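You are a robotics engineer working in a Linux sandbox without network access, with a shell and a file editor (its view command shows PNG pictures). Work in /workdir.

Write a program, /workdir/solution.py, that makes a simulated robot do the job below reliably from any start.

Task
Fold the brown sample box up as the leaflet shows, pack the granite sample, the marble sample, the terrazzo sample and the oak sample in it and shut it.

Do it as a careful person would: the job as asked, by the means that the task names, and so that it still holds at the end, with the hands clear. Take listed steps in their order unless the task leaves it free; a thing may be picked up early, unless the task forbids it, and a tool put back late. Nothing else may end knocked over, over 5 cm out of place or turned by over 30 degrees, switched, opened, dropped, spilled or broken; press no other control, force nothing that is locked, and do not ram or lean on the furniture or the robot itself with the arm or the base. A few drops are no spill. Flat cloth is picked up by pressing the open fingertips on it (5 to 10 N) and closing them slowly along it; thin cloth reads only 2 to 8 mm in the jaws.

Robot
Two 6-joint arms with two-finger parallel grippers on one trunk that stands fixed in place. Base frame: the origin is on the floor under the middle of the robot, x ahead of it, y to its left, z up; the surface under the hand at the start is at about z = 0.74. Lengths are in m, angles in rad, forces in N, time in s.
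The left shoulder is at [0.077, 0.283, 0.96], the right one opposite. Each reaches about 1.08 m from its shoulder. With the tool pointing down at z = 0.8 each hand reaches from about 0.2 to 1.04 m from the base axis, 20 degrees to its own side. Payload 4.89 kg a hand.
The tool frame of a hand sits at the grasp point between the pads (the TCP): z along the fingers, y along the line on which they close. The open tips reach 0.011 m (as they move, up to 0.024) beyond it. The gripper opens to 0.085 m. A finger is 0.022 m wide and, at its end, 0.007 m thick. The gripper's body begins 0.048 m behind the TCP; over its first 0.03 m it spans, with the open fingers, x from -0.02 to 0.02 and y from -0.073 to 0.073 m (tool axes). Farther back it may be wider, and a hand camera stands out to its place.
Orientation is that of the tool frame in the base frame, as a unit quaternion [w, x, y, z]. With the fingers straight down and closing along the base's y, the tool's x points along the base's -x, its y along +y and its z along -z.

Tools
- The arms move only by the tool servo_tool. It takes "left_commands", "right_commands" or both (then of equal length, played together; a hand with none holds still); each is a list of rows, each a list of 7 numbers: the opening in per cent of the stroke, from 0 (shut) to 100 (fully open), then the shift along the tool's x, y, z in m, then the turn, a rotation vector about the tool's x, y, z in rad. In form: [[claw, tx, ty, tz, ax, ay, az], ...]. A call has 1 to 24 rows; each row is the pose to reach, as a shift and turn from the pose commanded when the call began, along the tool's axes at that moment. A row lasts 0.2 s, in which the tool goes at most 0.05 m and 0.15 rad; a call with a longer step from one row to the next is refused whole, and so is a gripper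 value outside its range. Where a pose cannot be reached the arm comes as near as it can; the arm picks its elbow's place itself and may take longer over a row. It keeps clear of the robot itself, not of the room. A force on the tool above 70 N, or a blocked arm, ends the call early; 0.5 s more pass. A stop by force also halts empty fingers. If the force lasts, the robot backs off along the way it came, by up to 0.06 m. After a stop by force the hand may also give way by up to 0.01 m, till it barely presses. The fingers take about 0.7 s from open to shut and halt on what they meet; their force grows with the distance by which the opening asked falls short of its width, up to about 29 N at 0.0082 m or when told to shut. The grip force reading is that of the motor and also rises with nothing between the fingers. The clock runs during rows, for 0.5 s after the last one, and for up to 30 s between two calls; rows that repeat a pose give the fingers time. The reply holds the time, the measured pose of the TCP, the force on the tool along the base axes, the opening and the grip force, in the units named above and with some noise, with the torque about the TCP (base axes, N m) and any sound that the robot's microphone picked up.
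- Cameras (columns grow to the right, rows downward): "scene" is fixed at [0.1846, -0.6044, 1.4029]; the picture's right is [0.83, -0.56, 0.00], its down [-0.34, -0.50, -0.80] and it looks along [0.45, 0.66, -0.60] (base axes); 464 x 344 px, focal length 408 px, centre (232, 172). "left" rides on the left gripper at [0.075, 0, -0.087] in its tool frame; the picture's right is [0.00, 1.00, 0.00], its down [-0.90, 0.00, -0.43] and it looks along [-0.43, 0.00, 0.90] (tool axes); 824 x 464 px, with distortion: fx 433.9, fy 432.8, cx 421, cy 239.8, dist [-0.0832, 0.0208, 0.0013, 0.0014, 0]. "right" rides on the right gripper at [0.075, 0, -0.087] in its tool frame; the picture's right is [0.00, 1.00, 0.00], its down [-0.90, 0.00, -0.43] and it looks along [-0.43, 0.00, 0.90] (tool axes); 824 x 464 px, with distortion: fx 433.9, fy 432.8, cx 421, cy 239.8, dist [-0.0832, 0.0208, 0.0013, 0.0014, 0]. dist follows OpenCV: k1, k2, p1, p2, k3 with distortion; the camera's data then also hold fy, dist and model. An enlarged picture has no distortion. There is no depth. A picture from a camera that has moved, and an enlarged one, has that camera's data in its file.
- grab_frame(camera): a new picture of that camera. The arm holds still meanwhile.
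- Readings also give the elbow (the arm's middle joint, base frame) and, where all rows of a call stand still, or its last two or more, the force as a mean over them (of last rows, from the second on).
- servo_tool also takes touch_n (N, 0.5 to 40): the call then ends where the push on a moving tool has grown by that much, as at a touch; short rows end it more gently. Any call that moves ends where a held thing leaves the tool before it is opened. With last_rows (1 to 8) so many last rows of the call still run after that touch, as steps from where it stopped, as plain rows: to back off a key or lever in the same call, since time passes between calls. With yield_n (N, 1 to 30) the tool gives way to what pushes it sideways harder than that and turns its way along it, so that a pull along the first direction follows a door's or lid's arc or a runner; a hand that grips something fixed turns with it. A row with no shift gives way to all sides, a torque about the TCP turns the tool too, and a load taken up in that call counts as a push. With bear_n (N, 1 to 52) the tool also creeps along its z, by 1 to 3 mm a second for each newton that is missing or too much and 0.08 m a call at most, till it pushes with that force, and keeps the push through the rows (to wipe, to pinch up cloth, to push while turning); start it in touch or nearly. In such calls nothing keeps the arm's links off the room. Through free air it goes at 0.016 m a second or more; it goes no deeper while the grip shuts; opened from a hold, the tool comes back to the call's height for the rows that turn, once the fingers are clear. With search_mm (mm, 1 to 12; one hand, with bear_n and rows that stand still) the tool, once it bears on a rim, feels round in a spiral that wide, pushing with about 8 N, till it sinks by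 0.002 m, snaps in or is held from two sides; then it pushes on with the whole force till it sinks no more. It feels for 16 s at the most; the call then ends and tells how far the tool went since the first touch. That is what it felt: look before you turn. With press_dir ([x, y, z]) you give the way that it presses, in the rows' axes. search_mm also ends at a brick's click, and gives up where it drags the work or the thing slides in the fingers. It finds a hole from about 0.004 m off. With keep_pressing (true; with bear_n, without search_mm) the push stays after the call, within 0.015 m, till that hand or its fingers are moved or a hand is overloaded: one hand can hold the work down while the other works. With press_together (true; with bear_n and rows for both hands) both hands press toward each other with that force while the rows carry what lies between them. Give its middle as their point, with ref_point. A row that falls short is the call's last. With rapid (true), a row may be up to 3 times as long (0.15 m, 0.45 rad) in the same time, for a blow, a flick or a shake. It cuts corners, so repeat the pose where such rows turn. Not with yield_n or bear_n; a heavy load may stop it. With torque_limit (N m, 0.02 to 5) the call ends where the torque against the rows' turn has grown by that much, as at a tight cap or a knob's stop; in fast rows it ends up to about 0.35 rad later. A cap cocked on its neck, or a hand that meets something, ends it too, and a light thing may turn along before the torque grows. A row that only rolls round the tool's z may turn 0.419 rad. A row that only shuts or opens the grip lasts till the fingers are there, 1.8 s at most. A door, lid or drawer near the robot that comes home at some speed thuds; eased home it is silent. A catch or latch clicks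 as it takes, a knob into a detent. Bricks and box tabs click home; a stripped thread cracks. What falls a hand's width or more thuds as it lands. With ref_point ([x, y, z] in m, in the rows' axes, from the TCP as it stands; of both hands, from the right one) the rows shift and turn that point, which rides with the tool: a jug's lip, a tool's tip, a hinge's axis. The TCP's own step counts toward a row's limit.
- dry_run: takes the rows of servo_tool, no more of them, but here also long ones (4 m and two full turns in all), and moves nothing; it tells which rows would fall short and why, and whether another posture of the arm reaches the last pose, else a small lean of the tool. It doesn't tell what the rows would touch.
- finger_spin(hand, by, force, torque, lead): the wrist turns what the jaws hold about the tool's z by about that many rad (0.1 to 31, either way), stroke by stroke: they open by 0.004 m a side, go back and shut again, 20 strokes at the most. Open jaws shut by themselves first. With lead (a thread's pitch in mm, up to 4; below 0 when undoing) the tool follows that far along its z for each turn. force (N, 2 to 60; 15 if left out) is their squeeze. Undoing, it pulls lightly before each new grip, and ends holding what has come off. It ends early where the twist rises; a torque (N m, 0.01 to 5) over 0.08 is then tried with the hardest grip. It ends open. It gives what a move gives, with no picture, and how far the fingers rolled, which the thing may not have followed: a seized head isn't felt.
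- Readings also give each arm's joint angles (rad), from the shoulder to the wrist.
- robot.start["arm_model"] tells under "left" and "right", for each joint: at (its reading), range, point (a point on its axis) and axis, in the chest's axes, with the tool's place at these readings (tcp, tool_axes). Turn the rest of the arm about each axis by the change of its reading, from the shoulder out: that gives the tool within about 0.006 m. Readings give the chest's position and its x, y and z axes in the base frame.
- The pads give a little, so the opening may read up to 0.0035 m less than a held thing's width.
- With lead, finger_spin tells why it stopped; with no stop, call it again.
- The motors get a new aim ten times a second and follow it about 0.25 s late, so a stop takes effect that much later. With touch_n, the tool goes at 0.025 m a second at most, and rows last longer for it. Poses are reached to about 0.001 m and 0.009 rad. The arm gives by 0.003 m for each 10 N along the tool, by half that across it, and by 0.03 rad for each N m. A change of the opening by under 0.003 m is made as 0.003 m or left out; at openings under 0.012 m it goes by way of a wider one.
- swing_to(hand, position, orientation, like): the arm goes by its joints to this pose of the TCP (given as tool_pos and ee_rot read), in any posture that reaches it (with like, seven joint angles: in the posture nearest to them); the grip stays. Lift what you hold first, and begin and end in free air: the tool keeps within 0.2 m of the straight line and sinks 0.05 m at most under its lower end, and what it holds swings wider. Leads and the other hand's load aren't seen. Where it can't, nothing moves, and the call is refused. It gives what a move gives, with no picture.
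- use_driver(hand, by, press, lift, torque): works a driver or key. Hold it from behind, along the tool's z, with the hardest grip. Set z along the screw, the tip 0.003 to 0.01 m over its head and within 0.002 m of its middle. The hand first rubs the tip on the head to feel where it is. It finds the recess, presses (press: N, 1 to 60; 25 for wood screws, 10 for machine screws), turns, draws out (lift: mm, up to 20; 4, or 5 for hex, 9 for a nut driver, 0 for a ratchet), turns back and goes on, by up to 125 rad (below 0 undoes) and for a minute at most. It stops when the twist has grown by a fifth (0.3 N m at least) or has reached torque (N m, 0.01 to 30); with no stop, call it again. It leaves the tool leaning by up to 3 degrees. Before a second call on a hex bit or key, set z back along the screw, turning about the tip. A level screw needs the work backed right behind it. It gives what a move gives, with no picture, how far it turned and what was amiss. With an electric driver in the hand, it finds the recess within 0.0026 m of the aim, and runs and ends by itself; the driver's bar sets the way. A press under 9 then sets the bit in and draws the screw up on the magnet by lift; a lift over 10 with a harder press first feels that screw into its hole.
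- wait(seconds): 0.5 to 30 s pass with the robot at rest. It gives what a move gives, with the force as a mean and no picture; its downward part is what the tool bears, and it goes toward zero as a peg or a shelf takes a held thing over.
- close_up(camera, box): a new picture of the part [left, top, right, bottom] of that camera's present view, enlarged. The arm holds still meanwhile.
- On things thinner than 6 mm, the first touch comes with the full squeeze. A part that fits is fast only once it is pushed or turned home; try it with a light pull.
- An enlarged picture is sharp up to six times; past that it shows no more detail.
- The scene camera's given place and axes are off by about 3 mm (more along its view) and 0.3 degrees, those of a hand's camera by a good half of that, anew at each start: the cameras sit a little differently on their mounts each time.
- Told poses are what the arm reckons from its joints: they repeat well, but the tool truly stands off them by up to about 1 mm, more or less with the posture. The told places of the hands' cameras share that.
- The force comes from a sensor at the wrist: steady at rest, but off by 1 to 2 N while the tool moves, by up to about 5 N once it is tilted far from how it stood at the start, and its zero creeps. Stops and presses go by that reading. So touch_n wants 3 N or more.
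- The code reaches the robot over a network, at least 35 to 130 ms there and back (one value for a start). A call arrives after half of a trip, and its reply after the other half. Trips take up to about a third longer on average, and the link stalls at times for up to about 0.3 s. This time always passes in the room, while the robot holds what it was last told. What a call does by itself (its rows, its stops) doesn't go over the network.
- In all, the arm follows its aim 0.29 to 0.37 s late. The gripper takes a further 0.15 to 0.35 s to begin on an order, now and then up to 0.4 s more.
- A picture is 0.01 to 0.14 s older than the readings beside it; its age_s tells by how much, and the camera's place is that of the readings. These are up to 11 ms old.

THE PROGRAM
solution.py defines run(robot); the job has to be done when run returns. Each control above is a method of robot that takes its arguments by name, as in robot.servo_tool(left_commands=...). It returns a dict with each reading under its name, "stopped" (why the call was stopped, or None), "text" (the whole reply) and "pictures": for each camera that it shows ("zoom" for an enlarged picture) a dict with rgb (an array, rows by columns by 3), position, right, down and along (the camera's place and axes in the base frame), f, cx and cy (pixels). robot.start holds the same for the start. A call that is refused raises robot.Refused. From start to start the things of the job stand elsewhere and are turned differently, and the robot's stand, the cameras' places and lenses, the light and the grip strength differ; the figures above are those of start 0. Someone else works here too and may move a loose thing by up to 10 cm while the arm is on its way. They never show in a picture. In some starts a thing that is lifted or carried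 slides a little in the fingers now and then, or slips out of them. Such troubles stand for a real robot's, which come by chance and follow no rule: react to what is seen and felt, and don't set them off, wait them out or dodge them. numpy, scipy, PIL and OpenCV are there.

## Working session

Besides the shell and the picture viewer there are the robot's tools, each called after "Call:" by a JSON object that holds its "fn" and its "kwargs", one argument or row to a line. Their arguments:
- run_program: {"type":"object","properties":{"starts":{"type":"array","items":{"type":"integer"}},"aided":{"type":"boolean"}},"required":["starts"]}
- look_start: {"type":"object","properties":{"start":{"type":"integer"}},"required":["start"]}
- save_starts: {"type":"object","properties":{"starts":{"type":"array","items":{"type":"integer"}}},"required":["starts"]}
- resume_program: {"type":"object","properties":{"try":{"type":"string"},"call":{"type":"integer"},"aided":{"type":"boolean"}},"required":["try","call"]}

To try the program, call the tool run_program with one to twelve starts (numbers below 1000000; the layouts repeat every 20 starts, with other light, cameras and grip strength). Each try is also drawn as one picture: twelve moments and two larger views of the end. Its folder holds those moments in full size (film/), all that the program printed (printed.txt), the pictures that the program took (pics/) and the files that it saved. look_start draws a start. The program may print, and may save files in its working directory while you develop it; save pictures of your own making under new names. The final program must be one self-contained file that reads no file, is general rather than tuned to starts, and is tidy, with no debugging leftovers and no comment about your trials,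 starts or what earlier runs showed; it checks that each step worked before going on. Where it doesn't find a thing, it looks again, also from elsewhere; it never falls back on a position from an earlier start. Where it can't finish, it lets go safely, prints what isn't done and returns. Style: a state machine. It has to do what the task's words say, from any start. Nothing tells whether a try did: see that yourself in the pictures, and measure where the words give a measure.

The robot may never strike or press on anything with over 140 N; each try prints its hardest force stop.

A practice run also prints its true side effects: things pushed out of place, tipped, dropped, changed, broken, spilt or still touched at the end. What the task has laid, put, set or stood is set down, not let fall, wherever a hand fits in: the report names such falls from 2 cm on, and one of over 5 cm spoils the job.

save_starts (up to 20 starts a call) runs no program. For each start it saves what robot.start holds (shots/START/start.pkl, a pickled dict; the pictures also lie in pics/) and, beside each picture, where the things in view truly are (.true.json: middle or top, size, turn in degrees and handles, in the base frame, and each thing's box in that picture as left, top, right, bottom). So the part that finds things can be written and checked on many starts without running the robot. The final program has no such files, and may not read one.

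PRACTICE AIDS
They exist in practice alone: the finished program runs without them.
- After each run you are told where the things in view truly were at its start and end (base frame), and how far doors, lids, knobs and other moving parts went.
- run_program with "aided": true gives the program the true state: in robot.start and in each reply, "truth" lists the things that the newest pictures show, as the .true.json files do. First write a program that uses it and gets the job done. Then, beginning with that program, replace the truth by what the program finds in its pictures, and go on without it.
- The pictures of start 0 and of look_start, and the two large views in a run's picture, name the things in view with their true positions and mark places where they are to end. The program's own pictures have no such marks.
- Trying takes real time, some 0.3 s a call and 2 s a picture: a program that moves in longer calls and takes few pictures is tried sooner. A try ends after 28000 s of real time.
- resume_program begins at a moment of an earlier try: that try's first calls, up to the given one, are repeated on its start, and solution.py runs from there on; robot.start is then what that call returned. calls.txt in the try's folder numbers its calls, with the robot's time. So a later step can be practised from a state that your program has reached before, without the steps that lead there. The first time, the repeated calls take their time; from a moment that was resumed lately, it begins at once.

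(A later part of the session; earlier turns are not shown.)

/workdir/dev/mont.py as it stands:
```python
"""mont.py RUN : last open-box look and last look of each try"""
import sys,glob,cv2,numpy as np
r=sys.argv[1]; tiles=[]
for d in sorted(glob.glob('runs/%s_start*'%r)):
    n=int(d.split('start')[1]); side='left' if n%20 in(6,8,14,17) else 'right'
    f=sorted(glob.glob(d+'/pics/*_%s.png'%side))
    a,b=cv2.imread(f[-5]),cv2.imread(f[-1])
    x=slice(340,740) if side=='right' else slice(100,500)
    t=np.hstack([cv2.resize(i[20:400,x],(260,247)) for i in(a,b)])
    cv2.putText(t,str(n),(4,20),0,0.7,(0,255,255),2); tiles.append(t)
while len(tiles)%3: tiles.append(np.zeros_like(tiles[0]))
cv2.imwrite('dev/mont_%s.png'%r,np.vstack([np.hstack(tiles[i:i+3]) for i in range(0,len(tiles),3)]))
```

Call:
{"fn": "run_program", "kwargs": {
  "starts": [293,313,333,353,280,281,284,288,289,292,294,299],
  "aided": false
}}

```text
start 293: the program ran to its end; ended at 877 s after 474 calls; force stops 0; side effects: none; picture: runs/069_start293/film.png
truly, at the start (base frame, m): brown sample box middle [0.445, -0.104, 0.741], turned -15.0 degrees; granite sample middle [0.381, 0.316, 0.75], turned -129.0 degrees; brown sample box inside top [0.446, -0.103, 0.743], turned -15.0 degrees; marble sample middle [0.67, 0.317, 0.75], turned 123.0 degrees; terrazzo sample middle [0.695, -0.446, 0.75], turned -169.0 degrees; oak sample middle [0.63, -0.218, 0.75], turned 149.0 degrees; brown sample box right front ear middle [0.528, -0.243, 0.741], turned to -0.0 degrees (shut 90.0, open 0.0); brown sample box lid flap middle [0.529, 0.203, 0.741], turned to 0.0 degrees (shut 90.0, open 0.0); brown sample box right side middle [0.557, -0.135, 0.741], turned to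 0.0 degrees (shut 90.0, open 0.0); brown sample box right lid wing middle [0.606, 0.08, 0.741], turned to 0.0 degrees (shut 90.0, open 0.0); brown sample box wall top middle [0.409, -0.239, 0.741], turned to -0.0 degrees (shut 90.0, open 0.0); brown sample box front wall middle [0.416, -0.212, 0.741], turned to -0.0 degrees (shut 90.0, open 0.0); brown sample box inner wall middle [0.401, -0.265, 0.741], turned to -0.0 degrees (shut 90.0, open 0.0); brown sample box lid middle [0.502, 0.105, 0.741], turned to 0.0 degrees (shut 90.0, open 0.0); brown sample box right back ear middle [0.586, -0.028, 0.741], turned to 0.0 degrees (shut 90.0, open 0.0); leaflet middle [0.827, -0.121, 0.873], turned -87.0 degrees
truly, at the end (base frame, m): brown sample box middle [0.45, -0.107, 0.741], turned -15.0 degrees; brown sample box wall top middle [0.427, -0.188, 0.79], turned to 92.6 degrees (shut 90.0, open 0.0); brown sample box left front ear middle [0.367, -0.171, 0.766], turned to 89.6 degrees (shut 90.0, open 0.0); brown sample box left back ear middle [0.41, -0.01, 0.766], turned to 89.5 degrees (shut 90.0, open 0.0); brown sample box lid flap middle [0.429, -0.18, 0.77], turned to 88.2 degrees (shut 90.0, open 0.0); brown sample box front wall middle [0.426, -0.191, 0.766], turned to 89.4 degrees (shut 90.0, open 0.0); brown sample box inner wall middle [0.428, -0.184, 0.766], turned to 86.6 degrees (shut 90.0, open 0.0); brown sample box back wall middle [0.473, -0.023, 0.766], turned to 88.5 degrees (shut 90.0, open 0.0); brown sample box lid middle [0.451, -0.101, 0.79], turned to 91.6 degrees (shut 90.0, open 0.0); brown sample box left lid wing middle [0.366, -0.081, 0.771], turned to 87.8 degrees (shut 90.0, open 0.0); brown sample box left side middle [0.361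, -0.083, 0.766], turned to 89.5 degrees (shut 90.0, open 0.0); brown sample box right lid wing middle [0.535, -0.128, 0.771], turned to 87.8 degrees (shut 90.0, open 0.0); brown sample box right side middle [0.538, -0.132, 0.766], turned to 89.5 degrees (shut 90.0, open 0.0)
truly, parts that move: brown sample box right front ear turns from 90 (shut) to 0 (open) degrees: -0 at the start, -0.5 to 153.2 on the way, 89.6 at the end; brown sample box lid flap turns from 90 (shut) to 0 (open) degrees: 0 at the start, 0 to 109.6 on the way, 88.2 at the end; brown sample box right side turns from 90 (shut) to 0 (open) degrees: 0 at the start, 0 to 134.4 on the way, 89.5 at the end; brown sample box right lid wing turns from 90 (shut) to 0 (open) degrees: 0 at the start, -1.4 to 107.5 on the way, 87.8 at the end; brown sample box wall top turns from 90 (shut) to 0 (open) degrees: -0 at the start, -0.1 to 94.4 on the way, 92.6 at the end; brown sample box front wall turns from 90 (shut) to 0 (open) degrees: -0 at the start, -0.2 to 90.7 on the way, 89.4 at the end; brown sample box inner wall turns from 90 (shut) to 0 (open) degrees: -0 at the start, -0 to 122.5 on the way, 86.6 at the end; brown sample box lid turns from 90 (shut) to 0 (open) degrees: 0 at the start, -0.8 to 91.6 on the way, 91.6 at the end

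start 313: the program ran to its end; ended at 837 s after 457 calls; force stops 0; side effects: none; picture: runs/069_start313/film.png
truly, at the start (base frame, m): brown sample box middle [0.445, -0.104, 0.741], turned -15.0 degrees; granite sample middle [0.381, 0.316, 0.75], turned -129.0 degrees; brown sample box inside top [0.446, -0.103, 0.743], turned -15.0 degrees; marble sample middle [0.67, 0.317, 0.75], turned 123.0 degrees; terrazzo sample middle [0.695, -0.446, 0.75], turned -169.0 degrees; oak sample middle [0.63, -0.218, 0.75], turned 149.0 degrees; brown sample box right lid wing middle [0.606, 0.08, 0.741], turned to 0.0 degrees (shut 90.0, open 0.0); brown sample box lid flap middle [0.529, 0.203, 0.741], turned to 0.0 degrees (shut 90.0, open 0.0); brown sample box lid middle [0.502, 0.105, 0.741], turned to 0.0 degrees (shut 90.0, open 0.0); brown sample box right back ear middle [0.586, -0.028, 0.741], turned to 0.0 degrees (shut 90.0, open 0.0); leaflet middle [0.827, -0.121, 0.873], turned -87.0 degrees; brown sample box left lid wing middle [0.401, 0.136, 0.741], turned to 0.0 degrees (shut 90.0, open 0.0); brown sample box back wall middle [0.475, 0.003, 0.741], turned to -0.0 degrees (shut 90.0, open 0.0); brown sample box right front ear middle [0.528, -0.243, 0.741], turned to -0.0 degrees (shut 90.0, open 0.0); brown sample box right side middle [0.557, -0.135, 0.741], turned to 0.0 degrees (shut 90.0, open 0.0); brown sample box left back ear middle [0.363, 0.033, 0.741], turned to 0.0 degrees (shut 90.0, open 0.0)
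truly, at the end (base frame, m): brown sample box middle [0.45, -0.112, 0.741], turned -16.0 degrees; brown sample box inside top [0.45, -0.11, 0.743], turned -16.0 degrees; brown sample box wall top middle [0.426, -0.192, 0.79], turned to 92.5 degrees (shut 90.0, open 0.0); brown sample box left back ear middle [0.412, -0.014, 0.766], turned to 89.6 degrees (shut 90.0, open 0.0); brown sample box left front ear middle [0.366, -0.174, 0.766], turned to 89.6 degrees (shut 90.0, open 0.0); brown sample box lid flap middle [0.428, -0.185, 0.77], turned to 89.2 degrees (shut 90.0, open 0.0); brown sample box back wall middle [0.474, -0.029, 0.766], turned to 89.4 degrees (shut 90.0, open 0.0); brown sample box front wall middle [0.425, -0.195, 0.766], turned to 89.4 degrees (shut 90.0, open 0.0); brown sample box lid middle [0.451, -0.107, 0.79], turned to 90.8 degrees (shut 90.0, open 0.0); brown sample box inner wall middle [0.427, -0.188, 0.766], turned to 86.7 degrees (shut 90.0, open 0.0); brown sample box left lid wing middle [0.366, -0.085, 0.771], turned to 87.8 degrees (shut 90.0, open 0.0); brown sample box left side middle [0.362, -0.086, 0.766], turned to 89.4 degrees (shut 90.0, open 0.0); brown sample box right side middle [0.538, -0.138, 0.766], turned to 89.5 degrees (shut 90.0, open 0.0)
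truly, parts that move: brown sample box right lid wing turns from 90 (shut) to 0 (open) degrees: 0 at the start, 0 to 107.6 on the way, 87.8 at the end; brown sample box lid flap turns from 90 (shut) to 0 (open) degrees: 0 at the start, 0 to 107.7 on the way, 89.2 at the end; brown sample box lid turns from 90 (shut) to 0 (open) degrees: 0 at the start, -0.8 to 90.8 on the way, 90.8 at the end; brown sample box right back ear turns from 90 (shut) to 0 (open) degrees: 0 at the start, -0.5 to 149.2 on the way, 89.9 at the end; brown sample box left lid wing turns from 90 (shut) to 0 (open) degrees: 0 at the start, -0.5 to 107.8 on the way, 87.8 at the end; brown sample box back wall turns from 90 (shut) to 0 (open) degrees: -0 at the start, -1.5 to 90.5 on the way, 89.4 at the end; brown sample box right front ear turns from 90 (shut) to 0 (open) degrees: -0 at the start, -0.5 to 151.6 on the way, 89.6 at the end; brown sample box right side turns from 90 (shut) to 0 (open) degrees: 0 at the start, 0 to 134.4 on the way, 89.5 at the end

start 333: the program ran to its end; ended at 953 s after 493 calls; force stops 0; side effects: none; picture: runs/069_start333/film.png
truly, at the start (base frame, m): brown sample box middle [0.445, -0.104, 0.741], turned -15.0 degrees; granite sample middle [0.381, 0.316, 0.75], turned -129.0 degrees; brown sample box inside top [0.446, -0.103, 0.743], turned -15.0 degrees; marble sample middle [0.67, 0.317, 0.75], turned 123.0 degrees; terrazzo sample middle [0.695, -0.446, 0.75], turned -169.0 degrees; oak sample middle [0.63, -0.218, 0.75], turned 149.0 degrees; brown sample box right front ear middle [0.528, -0.243, 0.741], turned to -0.0 degrees (shut 90.0, open 0.0); brown sample box right side middle [0.557, -0.135, 0.741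], turned to 0.0 degrees (shut 90.0, open 0.0); brown sample box front wall middle [0.416, -0.212, 0.741], turned to -0.0 degrees (shut 90.0, open 0.0); brown sample box wall top middle [0.409, -0.239, 0.741], turned to -0.0 degrees (shut 90.0, open 0.0); brown sample box inner wall middle [0.401, -0.265, 0.741], turned to -0.0 degrees (shut 90.0, open 0.0); leaflet middle [0.827, -0.121, 0.873], turned -87.0 degrees; brown sample box lid flap middle [0.529, 0.203, 0.741], turned to 0.0 degrees (shut 90.0, open 0.0); brown sample box right lid wing middle [0.606, 0.08, 0.741], turned to 0.0 degrees (shut 90.0, open 0.0); brown sample box right back ear middle [0.586, -0.028, 0.741], turned to 0.0 degrees (shut 90.0, open 0.0); brown sample box lid middle [0.502, 0.105, 0.741], turned to 0.0 degrees (shut 90.0, open 0.0)
truly, at the end (base frame, m): brown sample box middle [0.454, -0.113, 0.741], turned -14.0 degrees; brown sample box wall top middle [0.433, -0.194, 0.79], turned to 92.1 degrees (shut 90.0, open 0.0); brown sample box left back ear middle [0.412, -0.017, 0.766], turned to 89.5 degrees (shut 90.0, open 0.0); brown sample box left front ear middle [0.373, -0.179, 0.766], turned to 89.6 degrees (shut 90.0, open 0.0); brown sample box lid flap middle [0.435, -0.187, 0.77], turned to 89.1 degrees (shut 90.0, open 0.0); brown sample box back wall middle [0.475, -0.029, 0.766], turned to 89.2 degrees (shut 90.0, open 0.0); brown sample box lid middle [0.455, -0.108, 0.791], turned to 90.8 degrees (shut 90.0, open 0.0); brown sample box front wall middle [0.433, -0.197, 0.766], turned to 89.4 degrees (shut 90.0, open 0.0); brown sample box inner wall middle [0.434, -0.19, 0.766], turned to 87.1 degrees (shut 90.0, open 0.0); brown sample box left lid wing middle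 [0.369, -0.089, 0.772], turned to 87.7 degrees (shut 90.0, open 0.0); brown sample box left side middle [0.365, -0.091, 0.766], turned to 89.4 degrees (shut 90.0, open 0.0); brown sample box right lid wing middle [0.539, -0.132, 0.772], turned to 87.8 degrees (shut 90.0, open 0.0); brown sample box right side middle [0.543, -0.136, 0.766], turned to 89.7 degrees (shut 90.0, open 0.0)
truly, parts that move: brown sample box right front ear turns from 90 (shut) to 0 (open) degrees: -0 at the start, -0.3 to 152.9 on the way, 89.6 at the end; brown sample box right side turns from 90 (shut) to 0 (open) degrees: 0 at the start, 0 to 134.3 on the way, 89.7 at the end; brown sample box front wall turns from 90 (shut) to 0 (open) degrees: -0 at the start, -0.2 to 90.8 on the way, 89.4 at the end; brown sample box wall top turns from 90 (shut) to 0 (open) degrees: -0 at the start, -0 to 94 on the way, 92.1 at the end; brown sample box inner wall turns from 90 (shut) to 0 (open) degrees: -0 at the start, -0 to 121.2 on the way, 87.1 at the end; brown sample box lid flap turns from 90 (shut) to 0 (open) degrees: 0 at the start, 0 to 106.4 on the way, 89.1 at the end; brown sample box right lid wing turns from 90 (shut) to 0 (open) degrees: 0 at the start, 0 to 107.3 on the way, 87.8 at the end; brown sample box right back ear turns from 90 (shut) to 0 (open) degrees: 0 at the start, -0.4 to 152.5 on the way, 89.7 at the end

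start 353: the program ran to its end; ended at 835 s after 467 calls; force stops 0; side effects: none; picture: runs/069_start353/film.png
truly, at the start (base frame, m): brown sample box middle [0.445, -0.104, 0.741], turned -15.0 degrees; granite sample middle [0.381, 0.316, 0.75], turned -129.0 degrees; brown sample box inside top [0.446, -0.103, 0.743], turned -15.0 degrees; marble sample middle [0.67, 0.317, 0.75], turned 123.0 degrees; terrazzo sample middle [0.695, -0.446, 0.75], turned -169.0 degrees; oak sample middle [0.63, -0.218, 0.75], turned 149.0 degrees; brown sample box right front ear middle [0.528, -0.243, 0.741], turned to -0.0 degrees (shut 90.0, open 0.0); leaflet middle [0.827, -0.121, 0.873], turned -87.0 degrees; brown sample box lid flap middle [0.529, 0.203, 0.741], turned to 0.0 degrees (shut 90.0, open 0.0); brown sample box right side middle [0.557, -0.135, 0.741], turned to 0.0 degrees (shut 90.0, open 0.0); brown sample box lid middle [0.502, 0.105, 0.741], turned to 0.0 degrees (shut 90.0, open 0.0); brown sample box right lid wing middle [0.606, 0.08, 0.741], turned to 0.0 degrees (shut 90.0, open 0.0); brown sample box wall top middle [0.409, -0.239, 0.741], turned to -0.0 degrees (shut 90.0, open 0.0); brown sample box inner wall middle [0.401, -0.265, 0.741], turned to -0.0 degrees (shut 90.0, open 0.0); brown sample box front wall middle [0.416, -0.212, 0.741], turned to -0.0 degrees (shut 90.0, open 0.0); brown sample box left lid wing middle [0.401, 0.136, 0.741], turned to 0.0 degrees (shut 90.0, open 0.0)
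truly, at the end (base frame, m): brown sample box middle [0.46, -0.111, 0.741], turned -15.0 degrees; brown sample box wall top middle [0.438, -0.191, 0.79], turned to 92.7 degrees (shut 90.0, open 0.0); brown sample box left back ear middle [0.42, -0.013, 0.766], turned to 89.5 degrees (shut 90.0, open 0.0); brown sample box left front ear middle [0.377, -0.175, 0.766], turned to 89.6 degrees (shut 90.0, open 0.0); brown sample box lid flap middle [0.44, -0.184, 0.77], turned to 89.1 degrees (shut 90.0, open 0.0); brown sample box back wall middle [0.483, -0.027, 0.766], turned to 89.2 degrees (shut 90.0, open 0.0); brown sample box lid middle [0.461, -0.105, 0.79], turned to 90.9 degrees (shut 90.0, open 0.0); brown sample box front wall middle [0.437, -0.194, 0.766], turned to 89.4 degrees (shut 90.0, open 0.0); brown sample box inner wall middle [0.439, -0.188, 0.766], turned to 86.5 degrees (shut 90.0, open 0.0); brown sample box left lid wing middle [0.376, -0.085, 0.771], turned to 87.8 degrees (shut 90.0, open 0.0); brown sample box left side middle [0.371, -0.086, 0.766], turned to 89.5 degrees (shut 90.0, open 0.0); brown sample box right lid wing middle [0.545, -0.131, 0.771], turned to 87.8 degrees (shut 90.0, open 0.0); brown sample box right side middle [0.548, -0.135, 0.766], turned to 89.5 degrees (shut 90.0, open 0.0)
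truly, parts that move: brown sample box right front ear turns from 90 (shut) to 0 (open) degrees: -0 at the start, -0 to 155.3 on the way, 89.6 at the end; brown sample box lid flap turns from 90 (shut) to 0 (open) degrees: 0 at the start, 0 to 106.5 on the way, 89.1 at the end; brown sample box right side turns from 90 (shut) to 0 (open) degrees: 0 at the start, 0 to 133.4 on the way, 89.5 at the end; brown sample box lid turns from 90 (shut) to 0 (open) degrees: 0 at the start, -0.8 to 90.9 on the way, 90.9 at the end; brown sample box right lid wing turns from 90 (shut) to 0 (open) degrees: 0 at the start, 0 to 106.9 on the way, 87.8 at the end; brown sample box wall top turns from 90 (shut) to 0 (open) degrees: -0 at the start, -0.1 to 94.5 on the way, 92.7 at the end; brown sample box inner wall turns from 90 (shut) to 0 (open) degrees: -0 at the start, -0 to 122.6 on the way, 86.5 at the end; brown sample box front wall turns from 90 (shut) to 0 (open) degrees: -0 at the start, -0.3 to 90.8 on the way, 89.4 at the end

start 280: the program ran to its end; ended at 829 s after 445 calls; force stops 0; side effects: none; picture: runs/069_start280/film.png
truly, at the start (base frame, m): brown sample box middle [0.505, 0.07, 0.741], turned 8.0 degrees; granite sample middle [0.524, 0.444, 0.75], turned -103.0 degrees; brown sample box inside top [0.504, 0.071, 0.743], turned 8.0 degrees; marble sample middle [0.788, 0.309, 0.75], turned -105.0 degrees; terrazzo sample middle [0.727, 0.045, 0.75], turned 84.0 degrees; oak sample middle [0.809, -0.258, 0.75], turned -23.0 degrees; brown sample box lid middle [0.474, 0.285, 0.741], turned to 0.0 degrees (shut 90.0, open 0.0); brown sample box back wall middle [0.489, 0.18, 0.741], turned to -0.0 degrees (shut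 90.0, open 0.0); brown sample box right lid wing middle [0.578, 0.303, 0.741], turned to 0.0 degrees (shut 90.0, open 0.0); brown sample box inner wall middle [0.528, -0.095, 0.741], turned to -0.0 degrees (shut 90.0, open 0.0); brown sample box right back ear middle [0.604, 0.196, 0.741], turned to 0.0 degrees (shut 90.0, open 0.0); brown sample box left lid wing middle [0.368, 0.273, 0.741], turned to 0.0 degrees (shut 90.0, open 0.0); brown sample box wall top middle [0.524, -0.068, 0.741], turned to -0.0 degrees (shut 90.0, open 0.0); brown sample box lid flap middle [0.459, 0.385, 0.741], turned to 0.0 degrees (shut 90.0, open 0.0); brown sample box front wall middle [0.52, -0.041, 0.741], turned to -0.0 degrees (shut 90.0, open 0.0); brown sample box left back ear middle [0.374, 0.163, 0.741], turned to 0.0 degrees (shut 90.0, open 0.0)
truly, at the end (base frame, m): brown sample box middle [0.518, 0.066, 0.741], turned 9.0 degrees; brown sample box wall top middle [0.531, -0.016, 0.79], turned to 92.7 degrees (shut 90.0, open 0.0); brown sample box left back ear middle [0.441, 0.138, 0.766], turned to 89.5 degrees (shut 90.0, open 0.0); brown sample box left front ear middle [0.469, -0.026, 0.766], turned to 89.6 degrees (shut 90.0, open 0.0); brown sample box lid flap middle [0.53, -0.009, 0.771], turned to 88.9 degrees (shut 90.0, open 0.0); brown sample box lid middle [0.517, 0.072, 0.791], turned to 91.0 degrees (shut 90.0, open 0.0); brown sample box back wall middle [0.504, 0.152, 0.766], turned to 88.8 degrees (shut 90.0, open 0.0); brown sample box front wall middle [0.531, -0.02, 0.766], turned to 89.4 degrees (shut 90.0, open 0.0); brown sample box inner wall middle [0.53, -0.013, 0.766], turned to 86.5 degrees (shut 90.0, open 0.0); brown sample box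 left lid wing middle [0.431, 0.055, 0.772], turned to 87.8 degrees (shut 90.0, open 0.0); brown sample box left side middle [0.427, 0.052, 0.766], turned to 89.7 degrees (shut 90.0, open 0.0); brown sample box right lid wing middle [0.604, 0.082, 0.772], turned to 87.8 degrees (shut 90.0, open 0.0); brown sample box right side middle [0.608, 0.08, 0.766], turned to 89.5 degrees (shut 90.0, open 0.0)
truly, parts that move: brown sample box lid turns from 90 (shut) to 0 (open) degrees: 0 at the start, -0.9 to 91 on the way, 91 at the end; brown sample box back wall turns from 90 (shut) to 0 (open) degrees: -0 at the start, -1.5 to 90.5 on the way, 88.8 at the end; brown sample box right lid wing turns from 90 (shut) to 0 (open) degrees: 0 at the start, -1 to 107.4 on the way, 87.8 at the end; brown sample box inner wall turns from 90 (shut) to 0 (open) degrees: -0 at the start, -0 to 121.8 on the way, 86.5 at the end; brown sample box right back ear turns from 90 (shut) to 0 (open) degrees: 0 at the start, -0.2 to 151.7 on the way, 89.5 at the end; brown sample box left lid wing turns from 90 (shut) to 0 (open) degrees: 0 at the start, -0.8 to 107.5 on the way, 87.8 at the end; brown sample box wall top turns from 90 (shut) to 0 (open) degrees: -0 at the start, -0.1 to 94.5 on the way, 92.7 at the end; brown sample box lid flap turns from 90 (shut) to 0 (open) degrees: 0 at the start, 0 to 106.9 on the way, 88.9 at the end

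start 281: the program ran to its end; ended at 824 s after 455 calls; force stops 0; side effects: none; picture: runs/069_start281/film.png
truly, at the start (base frame, m): brown sample box middle [0.496, 0.032, 0.741], turned -19.0 degrees; granite sample middle [0.506, 0.425, 0.75], turned 98.0 degrees; brown sample box inside top [0.496, 0.034, 0.743], turned -19.0 degrees; marble sample middle [0.755, 0.33, 0.75], turned 178.0 degrees; terrazzo sample middle [0.578, -0.289, 0.75], turned -79.0 degrees; oak sample middle [0.593, -0.39, 0.75], turned -126.0 degrees; brown sample box lid flap middle [0.598, 0.334, 0.741], turned to 0.0 degrees (shut 90.0, open 0.0); brown sample box right lid wing middle [0.667, 0.207, 0.741], turned to 0.0 degrees (shut 90.0, open 0.0); brown sample box lid middle [0.565, 0.238, 0.741], turned to 0.0 degrees (shut 90.0, open 0.0); brown sample box right front ear middle [0.569, -0.112, 0.741], turned to -0.0 degrees (shut 90.0, open 0.0); brown sample box inner wall middle [0.442, -0.126, 0.741], turned to 0.0 degrees (shut 90.0, open 0.0); brown sample box right back ear middle [0.641, 0.1, 0.741], turned to 0.0 degrees (shut 90.0, open 0.0); brown sample box wall top middle [0.451, -0.1, 0.741], turned to -0.0 degrees (shut 90.0, open 0.0); brown sample box left lid wing middle [0.466, 0.275, 0.741], turned to 0.0 degrees (shut 90.0, open 0.0); brown sample box front wall middle [0.46, -0.073, 0.741], turned to -0.0 degrees (shut 90.0, open 0.0); brown sample box back wall middle [0.531, 0.137, 0.741], turned to -0.0 degrees (shut 90.0, open 0.0)
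truly, at the end (base frame, m): brown sample box middle [0.491, 0.032, 0.741], turned -19.0 degrees; brown sample box wall top middle [0.463, -0.047, 0.79], turned to 91.5 degrees (shut 90.0, open 0.0); brown sample box left back ear middle [0.457, 0.131, 0.766], turned to 89.7 degrees (shut 90.0, open 0.0); brown sample box lid flap middle [0.466, -0.04, 0.77], turned to 89.5 degrees (shut 90.0, open 0.0); brown sample box front wall middle [0.462, -0.05, 0.766], turned to 89.4 degrees (shut 90.0, open 0.0); brown sample box back wall middle [0.519, 0.114, 0.766], turned to 89.6 degrees (shut 90.0, open 0.0); brown sample box lid middle [0.492, 0.037, 0.79], turned to 90.5 degrees (shut 90.0, open 0.0); brown sample box inner wall middle [0.464, -0.044, 0.766], turned to 87.7 degrees (shut 90.0, open 0.0); brown sample box left lid wing middle [0.408, 0.062, 0.771], turned to 87.8 degrees (shut 90.0, open 0.0); brown sample box left side middle [0.404, 0.062, 0.766], turned to 89.7 degrees (shut 90.0, open 0.0); brown sample box right lid wing middle [0.574, 0.005, 0.771], turned to 87.7 degrees (shut 90.0, open 0.0); brown sample box right side middle [0.577, 0.001, 0.766], turned to 89.3 degrees (shut 90.0, open 0.0)
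truly, parts that move: brown sample box lid flap turns from 90 (shut) to 0 (open) degrees: 0 at the start, 0 to 108.3 on the way, 89.5 at the end; brown sample box right lid wing turns from 90 (shut) to 0 (open) degrees: 0 at the start, -0.6 to 107.9 on the way, 87.7 at the end; brown sample box lid turns from 90 (shut) to 0 (open) degrees: 0 at the start, -1 to 90.5 on the way, 90.5 at the end; brown sample box right front ear turns from 90 (shut) to 0 (open) degrees: -0 at the start, -1.3 to 150.2 on the way, 89.6 at the end; brown sample box inner wall turns from 90 (shut) to 0 (open) degrees: 0 at the start, 0 to 121.2 on the way, 87.7 at the end; brown sample box right back ear turns from 90 (shut) to 0 (open) degrees: 0 at the start, -1.3 to 148.5 on the way, 89.8 at the end; brown sample box wall top turns from 90 (shut) to 0 (open) degrees: -0 at the start, -0 to 93.3 on the way, 91.5 at the end; brown sample box left lid wing turns from 90 (shut) to 0 (open) degrees: 0 at the start, -1 to 107.3 on the way, 87.8 at the end

start 284: the program ran to its end; ended at 842 s after 463 calls; force stops 0; side effects: none; picture: runs/069_start284/film.png
truly, at the start (base frame, m): brown sample box middle [0.533, -0.074, 0.741], turned 17.0 degrees; granite sample middle [0.545, 0.324, 0.75], turned 66.0 degrees; brown sample box inside top [0.533, -0.073, 0.743], turned 17.0 degrees; marble sample middle [0.665, 0.159, 0.75], turned 11.0 degrees; terrazzo sample middle [0.471, -0.412, 0.75], turned 117.0 degrees; oak sample middle [0.648, -0.331, 0.75], turned -75.0 degrees; brown sample box right lid wing middle [0.568, 0.168, 0.741], turned to 0.0 degrees (shut 90.0, open 0.0); brown sample box right back ear middle [0.611, 0.066, 0.741], turned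 to 0.0 degrees (shut 90.0, open 0.0); brown sample box left front ear middle [0.456, -0.216, 0.741], turned to -0.0 degrees (shut 90.0, open 0.0); brown sample box wall top middle [0.575, -0.207, 0.741], turned to -0.0 degrees (shut 90.0, open 0.0); brown sample box inner wall middle [0.583, -0.233, 0.741], turned to -0.0 degrees (shut 90.0, open 0.0); brown sample box front wall middle [0.567, -0.18, 0.741], turned to -0.0 degrees (shut 90.0, open 0.0); brown sample box lid middle [0.468, 0.133, 0.741], turned to 0.0 degrees (shut 90.0, open 0.0); brown sample box lid flap middle [0.438, 0.23, 0.741], turned to 0.0 degrees (shut 90.0, open 0.0); brown sample box left side middle [0.422, -0.109, 0.741], turned to 0.0 degrees (shut 90.0, open 0.0); brown sample box back wall middle [0.5, 0.032, 0.741], turned to -0.0 degrees (shut 90.0, open 0.0)
truly, at the end (base frame, m): brown sample box middle [0.553, -0.079, 0.741], turned 16.0 degrees; brown sample box wall top middle [0.576, -0.159, 0.79], turned to 93.2 degrees (shut 90.0, open 0.0); brown sample box left front ear middle [0.516, -0.176, 0.766], turned to 89.6 degrees (shut 90.0, open 0.0); brown sample box left back ear middle [0.468, -0.016, 0.766], turned to 89.6 degrees (shut 90.0, open 0.0); brown sample box lid flap middle [0.574, -0.152, 0.77], turned to 89.5 degrees (shut 90.0, open 0.0); brown sample box front wall middle [0.577, -0.162, 0.766], turned to 89.4 degrees (shut 90.0, open 0.0); brown sample box back wall middle [0.529, 0.005, 0.766], turned to 89.7 degrees (shut 90.0, open 0.0); brown sample box lid middle [0.551, -0.074, 0.79], turned to 90.5 degrees (shut 90.0, open 0.0); brown sample box inner wall middle [0.575, -0.155, 0.766], turned to 86.0 degrees (shut 90.0, open 0.0); brown sample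 box left lid wing middle [0.468, -0.101, 0.771], turned to 87.8 degrees (shut 90.0, open 0.0); brown sample box left side middle [0.465, -0.104, 0.766], turned to 89.5 degrees (shut 90.0, open 0.0); brown sample box right lid wing middle [0.637, -0.053, 0.771], turned to 87.8 degrees (shut 90.0, open 0.0); brown sample box right side middle [0.641, -0.053, 0.766], turned to 89.5 degrees (shut 90.0, open 0.0); leaflet middle [0.843, -0.045, 0.873], turned -83.0 degrees
truly, parts that move: brown sample box right lid wing turns from 90 (shut) to 0 (open) degrees: 0 at the start, -0.7 to 107.5 on the way, 87.8 at the end; brown sample box right back ear turns from 90 (shut) to 0 (open) degrees: 0 at the start, -0.3 to 153.6 on the way, 90.1 at the end; brown sample box left front ear turns from 90 (shut) to 0 (open) degrees: -0 at the start, -0.3 to 150.5 on the way, 89.6 at the end; brown sample box wall top turns from 90 (shut) to 0 (open) degrees: -0 at the start, -0.2 to 95 on the way, 93.2 at the end; brown sample box inner wall turns from 90 (shut) to 0 (open) degrees: -0 at the start, -0 to 122.2 on the way, 86 at the end; brown sample box front wall turns from 90 (shut) to 0 (open) degrees: -0 at the start, -0.2 to 90.7 on the way, 89.4 at the end; brown sample box lid turns from 90 (shut) to 0 (open) degrees: 0 at the start, -0.9 to 90.5 on the way, 90.5 at the end; brown sample box lid flap turns from 90 (shut) to 0 (open) degrees: 0 at the start, 0 to 106.8 on the way, 89.5 at the end

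start 288: the program ran to its end; ended at 860 s after 452 calls; force stops 0; side effects: none; picture: runs/069_start288/film.png
truly, at the start (base frame, m): brown sample box middle [0.556, 0.039, 0.741], turned -150.0 degrees; granite sample middle [0.469, 0.399, 0.75], turned -79.0 degrees; brown sample box inside top [0.557, 0.038, 0.743], turned -150.0 degrees; marble sample middle [0.626, 0.309, 0.75], turned -65.0 degrees; terrazzo sample middle [0.512, -0.379, 0.75], turned -67.0 degrees; oak sample middle [0.679, -0.446, 0.75], turned 89.0 degrees; brown sample box right lid wing middle [0.575, -0.205, 0.741], turned to 0.0 degrees (shut 90.0, open 0.0); brown sample box left front ear middle [0.6, 0.195, 0.741], turned to -0.0 degrees (shut 90.0, open 0.0); brown sample box inner wall middle [0.472, 0.183, 0.741], turned to 0.0 degrees (shut 90.0, open 0.0); brown sample box lid middle [0.665, -0.149, 0.741], turned to 0.0 degrees (shut 90.0, open 0.0); brown sample box right back ear middle [0.511, -0.115, 0.741], turned to 0.0 degrees (shut 90.0, open 0.0); brown sample box wall top middle [0.486, 0.159, 0.741], turned to -0.0 degrees (shut 90.0, open 0.0); brown sample box front wall middle [0.5, 0.135, 0.741], turned to -0.0 degrees (shut 90.0, open 0.0); brown sample box lid flap middle [0.716, -0.236, 0.741], turned to 0.0 degrees (shut 90.0, open 0.0); brown sample box back wall middle [0.612, -0.057, 0.741], turned to -0.0 degrees (shut 90.0, open 0.0); brown sample box left side middle [0.656, 0.098, 0.741], turned to 0.0 degrees (shut 90.0, open 0.0)
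truly, at the end (base frame, m): brown sample box middle [0.56, 0.042, 0.741], turned -150.0 degrees; brown sample box inside top [0.561, 0.041, 0.743], turned -150.0 degrees; brown sample box wall top middle [0.518, 0.115, 0.79], turned to 92.1 degrees (shut 90.0, open 0.0); brown sample box right back ear middle [0.547, -0.062, 0.766], turned to 89.5 degrees (shut 90.0, open 0.0); brown sample box right front ear middle [0.465, 0.083, 0.766], turned to 89.6 degrees (shut 90.0, open 0.0); brown sample box lid flap middle [0.522, 0.108, 0.77], turned to 88.5 degrees (shut 90.0, open 0.0); brown sample box back wall middle [0.604, -0.033, 0.766], turned to 88.8 degrees (shut 90.0, open 0.0); brown sample box front wall middle [0.517, 0.117, 0.766], turned to 89.4 degrees (shut 90.0, open 0.0); brown sample box lid middle [0.563, 0.037, 0.79], turned to 91.4 degrees (shut 90.0, open 0.0); brown sample box inner wall middle [0.52, 0.111, 0.766], turned to 87.1 degrees (shut 90.0, open 0.0); brown sample box right lid wing middle [0.486, -0.004, 0.771], turned to 87.8 degrees (shut 90.0, open 0.0); brown sample box right side middle [0.481, -0.004, 0.766], turned to 89.8 degrees (shut 90.0, open 0.0); brown sample box left lid wing middle [0.638, 0.084, 0.771], turned to 87.8 degrees (shut 90.0, open 0.0); brown sample box left side middle [0.64, 0.089, 0.766], turned to 89.4 degrees (shut 90.0, open 0.0); leaflet middle [0.899, 0.06, 0.873], turned -82.0 degrees
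truly, parts that move: brown sample box right lid wing turns from 90 (shut) to 0 (open) degrees: 0 at the start, 0 to 107.6 on the way, 87.8 at the end; brown sample box left front ear turns from 90 (shut) to 0 (open) degrees: -0 at the start, -0.1 to 152.1 on the way, 89.6 at the end; brown sample box inner wall turns from 90 (shut) to 0 (open) degrees: 0 at the start, 0 to 122.7 on the way, 87.1 at the end; brown sample box lid turns from 90 (shut) to 0 (open) degrees: 0 at the start, -1 to 91.4 on the way, 91.4 at the end; brown sample box right back ear turns from 90 (shut) to 0 (open) degrees: 0 at the start, -0.3 to 151.8 on the way, 89.5 at the end; brown sample box wall top turns from 90 (shut) to 0 (open) degrees: -0 at the start, -0 to 93.9 on the way, 92.1 at the end; brown sample box front wall turns from 90 (shut) to 0 (open) degrees: -0 at the start, -0.2 to 91.1 on the way, 89.4 at the end; brown sample box lid flap turns from 90 (shut) to 0 (open) degrees: 0 at the start, 0 to 108.3 on the way, 88.5 at the end

start 289: the program ran to its end; ended at 840 s after 445 calls; force stops 0; side effects: none; picture: runs/069_start289/film.png
truly, at the start (base frame, m): brown sample box middle [0.498, 0.097, 0.741], turned 18.0 degrees; granite sample middle [0.636, 0.362, 0.75], turned 1.0 degrees; brown sample box inside top [0.498, 0.099, 0.743], turned 18.0 degrees; marble sample middle [0.472, 0.485, 0.75], turned 44.0 degrees; terrazzo sample middle [0.669, -0.198, 0.75], turned -113.0 degrees; oak sample middle [0.665, -0.082, 0.75], turned 140.0 degrees; brown sample box right lid wing middle [0.53, 0.34, 0.741], turned to 0.0 degrees (shut 90.0, open 0.0); brown sample box lid flap middle [0.399, 0.4, 0.741], turned to 0.0 degrees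 (shut 90.0, open 0.0); brown sample box lid middle [0.43, 0.304, 0.741], turned to 0.0 degrees (shut 90.0, open 0.0); brown sample box inner wall middle [0.55, -0.061, 0.741], turned to -0.0 degrees (shut 90.0, open 0.0); brown sample box wall top middle [0.542, -0.035, 0.741], turned to -0.0 degrees (shut 90.0, open 0.0); brown sample box front wall middle [0.533, -0.008, 0.741], turned to -0.0 degrees (shut 90.0, open 0.0); brown sample box right back ear middle [0.574, 0.239, 0.741], turned to 0.0 degrees (shut 90.0, open 0.0); brown sample box right front ear middle [0.644, 0.027, 0.741], turned to -0.0 degrees (shut 90.0, open 0.0); brown sample box left lid wing middle [0.329, 0.274, 0.741], turned to 0.0 degrees (shut 90.0, open 0.0); brown sample box back wall middle [0.463, 0.203, 0.741], turned to -0.0 degrees (shut 90.0, open 0.0)
truly, at the end (base frame, m): brown sample box middle [0.515, 0.096, 0.741], turned 18.0 degrees; brown sample box wall top middle [0.541, 0.016, 0.79], turned to 92.6 degrees (shut 90.0, open 0.0); brown sample box left back ear middle [0.429, 0.156, 0.766], turned to 89.6 degrees (shut 90.0, open 0.0); brown sample box left front ear middle [0.481, -0.002, 0.766], turned to 89.6 degrees (shut 90.0, open 0.0); brown sample box lid flap middle [0.538, 0.023, 0.77], turned to 89.5 degrees (shut 90.0, open 0.0); brown sample box back wall middle [0.489, 0.179, 0.766], turned to 89.6 degrees (shut 90.0, open 0.0); brown sample box front wall middle [0.542, 0.013, 0.766], turned to 89.4 degrees (shut 90.0, open 0.0); brown sample box lid middle [0.514, 0.101, 0.79], turned to 90.6 degrees (shut 90.0, open 0.0); brown sample box inner wall middle [0.539, 0.02, 0.766], turned to 86.5 degrees (shut 90.0, open 0.0); brown sample box left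 lid wing middle [0.431, 0.071, 0.771], turned to 87.8 degrees (shut 90.0, open 0.0); brown sample box left side middle [0.428, 0.068, 0.766], turned to 89.6 degrees (shut 90.0, open 0.0); brown sample box right lid wing middle [0.598, 0.125, 0.771], turned to 87.8 degrees (shut 90.0, open 0.0); brown sample box right side middle [0.603, 0.124, 0.766], turned to 89.5 degrees (shut 90.0, open 0.0); leaflet middle [0.86, 0.064, 0.873], turned -90.0 degrees
truly, parts that move: brown sample box right lid wing turns from 90 (shut) to 0 (open) degrees: 0 at the start, 0 to 107 on the way, 87.8 at the end; brown sample box lid flap turns from 90 (shut) to 0 (open) degrees: 0 at the start, 0 to 106.8 on the way, 89.5 at the end; brown sample box lid turns from 90 (shut) to 0 (open) degrees: 0 at the start, -0.8 to 90.6 on the way, 90.6 at the end; brown sample box inner wall turns from 90 (shut) to 0 (open) degrees: -0 at the start, -0 to 120.7 on the way, 86.5 at the end; brown sample box wall top turns from 90 (shut) to 0 (open) degrees: -0 at the start, -0 to 94.4 on the way, 92.6 at the end; brown sample box front wall turns from 90 (shut) to 0 (open) degrees: -0 at the start, -0.2 to 90.8 on the way, 89.4 at the end; brown sample box right back ear turns from 90 (shut) to 0 (open) degrees: 0 at the start, -0.3 to 153.1 on the way, 89.7 at the end; brown sample box right front ear turns from 90 (shut) to 0 (open) degrees: -0 at the start, -0 to 154.5 on the way, 89.6 at the end

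start 292: the program ran to its end; ended at 858 s after 449 calls; force stops 0; side effects: none; picture: runs/069_start292/film.png
truly, at the start (base frame, m): brown sample box middle [0.617, 0.083, 0.741], turned 31.0 degrees; granite sample middle [0.55, 0.474, 0.75], turned 0.0 degrees; brown sample box inside top [0.616, 0.084, 0.743], turned 31.0 degrees; marble sample middle [0.887, 0.3, 0.75], turned 146.0 degrees; terrazzo sample middle [0.574, -0.303, 0.75], turned -126.0 degrees; oak sample middle [0.84, -0.064, 0.75], turned -167.0 degrees; brown sample box right lid wing middle [0.593, 0.326, 0.741], turned to 0.0 degrees (shut 90.0, open 0.0); brown sample box lid middle [0.504, 0.269, 0.741], turned to -0.0 degrees (shut 90.0, open 0.0); brown sample box lid flap middle [0.452, 0.356, 0.741], turned to 0.0 degrees (shut 90.0, open 0.0); brown sample box right back ear middle [0.659, 0.238, 0.741], turned to 0.0 degrees (shut 90.0, open 0.0); brown sample box back wall middle [0.559, 0.178, 0.741], turned to -0.0 degrees (shut 90.0, open 0.0); brown sample box left lid wing middle [0.412, 0.217, 0.741], turned to 0.0 degrees (shut 90.0, open 0.0); brown sample box left front ear middle [0.575, -0.073, 0.741], turned to -0.0 degrees (shut 90.0, open 0.0); brown sample box inner wall middle [0.703, -0.06, 0.741], turned to -0.0 degrees (shut 90.0, open 0.0); brown sample box left back ear middle [0.46, 0.118, 0.741], turned to 0.0 degrees (shut 90.0, open 0.0); brown sample box wall top middle [0.688, -0.036, 0.741], turned to -0.0 degrees (shut 90.0, open 0.0)
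truly, at the end (base frame, m): brown sample box middle [0.62, 0.074, 0.741], turned 30.0 degrees; brown sample box wall top middle [0.663, 0.002, 0.79], turned to 93.2 degrees (shut 90.0, open 0.0); brown sample box left back ear middle [0.523, 0.113, 0.766], turned to 89.6 degrees (shut 90.0, open 0.0); brown sample box left front ear middle [0.609, -0.029, 0.766], turned to 89.6 degrees (shut 90.0, open 0.0); brown sample box lid flap middle [0.659, 0.008, 0.77], turned to 89.3 degrees (shut 90.0, open 0.0); brown sample box back wall middle [0.576, 0.149, 0.766], turned to 89.5 degrees (shut 90.0, open 0.0); brown sample box front wall middle [0.665, -0.001, 0.766], turned to 89.4 degrees (shut 90.0, open 0.0); brown sample box lid middle [0.618, 0.079, 0.79], turned to 90.7 degrees (shut 90.0, open 0.0); brown sample box inner wall middle [0.661, 0.005, 0.766], turned to 85.9 degrees (shut 90.0, open 0.0); brown sample box left lid wing middle [0.544, 0.031, 0.771], turned to 87.8 degrees (shut 90.0, open 0.0); brown sample box left side middle [0.541, 0.028, 0.766], turned to 89.6 degrees (shut 90.0, open 0.0); brown sample box right lid wing middle [0.695, 0.12, 0.771], turned to 87.8 degrees (shut 90.0, open 0.0); brown sample box right side middle [0.699, 0.121, 0.766], turned to 89.5 degrees (shut 90.0, open 0.0)
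truly, parts that move: brown sample box right lid wing turns from 90 (shut) to 0 (open) degrees: 0 at the start, 0 to 107.8 on the way, 87.8 at the end; brown sample box lid turns from 90 (shut) to 0 (open) degrees: -0 at the start, -0.8 to 90.7 on the way, 90.7 at the end; brown sample box lid flap turns from 90 (shut) to 0 (open) degrees: 0 at the start, 0 to 106 on the way, 89.3 at the end; brown sample box right back ear turns from 90 (shut) to 0 (open) degrees: 0 at the start, -0.4 to 148.5 on the way, 89.6 at the end; brown sample box back wall turns from 90 (shut) to 0 (open) degrees: -0 at the start, -1.9 to 90.5 on the way, 89.5 at the end; brown sample box left lid wing turns from 90 (shut) to 0 (open) degrees: 0 at the start, -1.3 to 107 on the way, 87.8 at the end; brown sample box left front ear turns from 90 (shut) to 0 (open) degrees: -0 at the start, -0 to 151.7 on the way, 89.6 at the end; brown sample box inner wall turns from 90 (shut) to 0 (open) degrees: -0 at the start, -0 to 120.9 on the way, 85.9 at the end

start 294: the program ran to its end; ended at 887 s after 459 calls; force stops 0; side effects: none; picture: runs/069_start294/film.png
truly, at the start (base frame, m): brown sample box middle [0.559, -0.06, 0.741], turned -166.0 degrees; granite sample middle [0.628, 0.382, 0.75], turned 55.0 degrees; brown sample box inside top [0.559, -0.061, 0.743], turned -166.0 degrees; marble sample middle [0.842, 0.247, 0.75], turned -103.0 degrees; terrazzo sample middle [0.652, -0.484, 0.75], turned 113.0 degrees; oak sample middle [0.799, -0.125, 0.75], turned -113.0 degrees; brown sample box inner wall middle [0.519, 0.102, 0.741], turned to 0.0 degrees (shut 90.0, open 0.0); brown sample box left front ear middle [0.645, 0.077, 0.741],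 turned to -0.0 degrees (shut 90.0, open 0.0); brown sample box right back ear middle [0.472, -0.195, 0.741], turned to 0.0 degrees (shut 90.0, open 0.0); brown sample box wall top middle [0.526, 0.076, 0.741], turned to -0.0 degrees (shut 90.0, open 0.0); brown sample box back wall middle [0.585, -0.168, 0.741], turned to -0.0 degrees (shut 90.0, open 0.0); brown sample box front wall middle [0.532, 0.048, 0.741], turned to -0.0 degrees (shut 90.0, open 0.0); brown sample box right lid wing middle [0.507, -0.299, 0.741], turned to 0.0 degrees (shut 90.0, open 0.0); brown sample box lid middle [0.61, -0.271, 0.741], turned to 0.0 degrees (shut 90.0, open 0.0); brown sample box right side middle [0.446, -0.087, 0.741], turned to 0.0 degrees (shut 90.0, open 0.0); brown sample box left back ear middle [0.697, -0.14, 0.741], turned to 0.0 degrees (shut 90.0, open 0.0)
truly, at the end (base frame, m): brown sample box middle [0.568, -0.057, 0.741], turned -165.0 degrees; brown sample box wall top middle [0.546, 0.024, 0.79], turned to 92.4 degrees (shut 90.0, open 0.0); brown sample box right front ear middle [0.486, 0.008, 0.766], turned to 89.6 degrees (shut 90.0, open 0.0); brown sample box right back ear middle [0.527, -0.154, 0.766], turned to 89.5 degrees (shut 90.0, open 0.0); brown sample box lid flap middle [0.548, 0.016, 0.77], turned to 88.4 degrees (shut 90.0, open 0.0); brown sample box front wall middle [0.545, 0.027, 0.766], turned to 89.4 degrees (shut 90.0, open 0.0); brown sample box back wall middle [0.59, -0.141, 0.766], turned to 88.8 degrees (shut 90.0, open 0.0); brown sample box lid middle [0.569, -0.063, 0.79], turned to 91.5 degrees (shut 90.0, open 0.0); brown sample box inner wall middle [0.547, 0.02, 0.766], turned to 86.7 degrees (shut 90.0, open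 0.0); brown sample box right lid wing middle [0.483, -0.082, 0.771], turned to 87.8 degrees (shut 90.0, open 0.0); brown sample box right side middle [0.479, -0.08, 0.766], turned to 89.5 degrees (shut 90.0, open 0.0); brown sample box left lid wing middle [0.653, -0.037, 0.771], turned to 87.8 degrees (shut 90.0, open 0.0); brown sample box left side middle [0.656, -0.033, 0.766], turned to 89.4 degrees (shut 90.0, open 0.0)
truly, parts that move: brown sample box inner wall turns from 90 (shut) to 0 (open) degrees: 0 at the start, 0 to 122.2 on the way, 86.7 at the end; brown sample box left front ear turns from 90 (shut) to 0 (open) degrees: -0 at the start, -0 to 151.4 on the way, 89.6 at the end; brown sample box right back ear turns from 90 (shut) to 0 (open) degrees: 0 at the start, -0.3 to 150.6 on the way, 89.5 at the end; brown sample box wall top turns from 90 (shut) to 0 (open) degrees: -0 at the start, -0 to 94.3 on the way, 92.4 at the end; brown sample box back wall turns from 90 (shut) to 0 (open) degrees: -0 at the start, -1.4 to 90.5 on the way, 88.8 at the end; brown sample box front wall turns from 90 (shut) to 0 (open) degrees: -0 at the start, -0.2 to 91 on the way, 89.4 at the end; brown sample box right lid wing turns from 90 (shut) to 0 (open) degrees: 0 at the start, 0 to 107.6 on the way, 87.8 at the end; brown sample box lid turns from 90 (shut) to 0 (open) degrees: 0 at the start, -0.9 to 91.5 on the way, 91.5 at the end

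start 299: the program ran to its end; ended at 882 s after 450 calls; force stops 0; side effects: none; picture: runs/069_start299/film.png
truly, at the start (base frame, m): brown sample box middle [0.548, -0.139, 0.741], turned -24.0 degrees; granite sample middle [0.794, 0.299, 0.75], turned -153.0 degrees; brown sample box inside top [0.548, -0.138, 0.743], turned -24.0 degrees; marble sample middle [0.619, 0.326, 0.75], turned -8.0 degrees; terrazzo sample middle [0.611, -0.545, 0.75], turned 61.0 degrees; oak sample middle [0.75, -0.39, 0.75], turned 137.0 degrees; brown sample box inner wall middle [0.479, -0.291, 0.741], turned to -0.0 degrees (shut 90.0, open 0.0); brown sample box wall top middle [0.49, -0.266, 0.741], turned to -0.0 degrees (shut 90.0, open 0.0); brown sample box lid flap middle [0.679, 0.151, 0.741], turned to 0.0 degrees (shut 90.0, open 0.0); brown sample box front wall middle [0.502, -0.241, 0.741], turned to -0.0 degrees (shut 90.0, open 0.0); brown sample box right front ear middle [0.607, -0.29, 0.741], turned to -0.0 degrees (shut 90.0, open 0.0); brown sample box left front ear middle [0.396, -0.194, 0.741], turned to -0.0 degrees (shut 90.0, open 0.0); brown sample box right side middle [0.654, -0.187, 0.741], turned to 0.0 degrees (shut 90.0, open 0.0); brown sample box lid middle [0.638, 0.058, 0.741], turned to 0.0 degrees (shut 90.0, open 0.0); leaflet middle [0.873, 0.008, 0.873], turned -99.0 degrees; brown sample box left lid wing middle [0.542, 0.105, 0.741], turned to 0.0 degrees (shut 90.0, open 0.0)
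truly, at the end (base frame, m): brown sample box middle [0.547, -0.144, 0.741], turned -23.0 degrees; brown sample box wall top middle [0.514, -0.221, 0.79], turned to 91.8 degrees (shut 90.0, open 0.0); brown sample box left front ear middle [0.457, -0.197, 0.766], turned to 89.6 degrees (shut 90.0, open 0.0); brown sample box left back ear middle [0.52, -0.042, 0.766], turned to 89.4 degrees (shut 90.0, open 0.0); brown sample box lid flap middle [0.518, -0.214, 0.771], turned to 87.1 degrees (shut 90.0, open 0.0); brown sample box front wall middle [0.513, -0.224, 0.766], turned to 89.4 degrees (shut 90.0, open 0.0); brown sample box back wall middle [0.581, -0.064, 0.766], turned to 87.4 degrees (shut 90.0, open 0.0); brown sample box lid middle [0.55, -0.138, 0.791], turned to 92.5 degrees (shut 90.0, open 0.0); brown sample box inner wall middle [0.516, -0.218, 0.766], turned to 87.4 degrees (shut 90.0, open 0.0); brown sample box left lid wing middle [0.468, -0.106, 0.772], turned to 87.7 degrees (shut 90.0, open 0.0); brown sample box left side middle [0.463, -0.109, 0.766], turned to 89.4 degrees (shut 90.0, open 0.0); brown sample box right lid wing middle [0.629, -0.175, 0.772], turned to 87.8 degrees (shut 90.0, open 0.0); brown sample box right side middle [0.631, -0.18, 0.766], turned to 89.8 degrees (shut 90.0, open 0.0); leaflet middle [0.873, 0.008, 0.873], turned -99.0 degrees
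truly, parts that move: brown sample box inner wall turns from 90 (shut) to 0 (open) degrees: -0 at the start, -0 to 122.3 on the way, 87.4 at the end; brown sample box wall top turns from 90 (shut) to 0 (open) degrees: -0 at the start, -0 to 93.6 on the way, 91.8 at the end; brown sample box lid flap turns from 90 (shut) to 0 (open) degrees: 0 at the start, 0 to 108.2 on the way, 87.1 at the end; brown sample box front wall turns from 90 (shut) to 0 (open) degrees: -0 at the start, -0.2 to 90.8 on the way, 89.4 at the end; brown sample box right front ear turns from 90 (shut) to 0 (open) degrees: -0 at the start, -1.9 to 152.8 on the way, 89.6 at the end; brown sample box left front ear turns from 90 (shut) to 0 (open) degrees: -0 at the start, -0 to 152.1 on the way, 89.6 at the end; brown sample box right side turns from 90 (shut) to 0 (open) degrees: 0 at the start, 0 to 135.3 on the way, 89.8 at the end; brown sample box lid turns from 90 (shut) to 0 (open) degrees: 0 at the start, -0.8 to 92.5 on the way, 92.5 at the end
```

```bash
cd /workdir; cp solution.py dev/final_v3.py; cmp solution.py runs/069_start299/solution.py && echo "same as ran"; cat runs/069_start*/printed.txt | wc -c; grep -n "^import\|^from" solution.py | tr '\n' ';'; echo; grep -c -i "pickle\|truth\|[^e]open(\|debug" solution.py; python3 dev/mont.py 069; python3 -c "
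import cv2; i=cv2.imread('dev/mont_069.png'); cv2.imwrite('dev/mont_069s.png',cv2.resize(i,None,fx=.75,fy=.75,interpolation=cv2.INTER_AREA))"
```

```text
same as ran
0
8:import re;9:from collections import Counter, namedtuple;10:from contextlib import suppress;11:from itertools import product;13:import cv2;14:import numpy as np;15:from scipy import ndimage;16:from scipy.spatial import cKDTree;17:from scipy.spatial.distance import cdist;18:from scipy.spatial.transform import Rotation;
0
```

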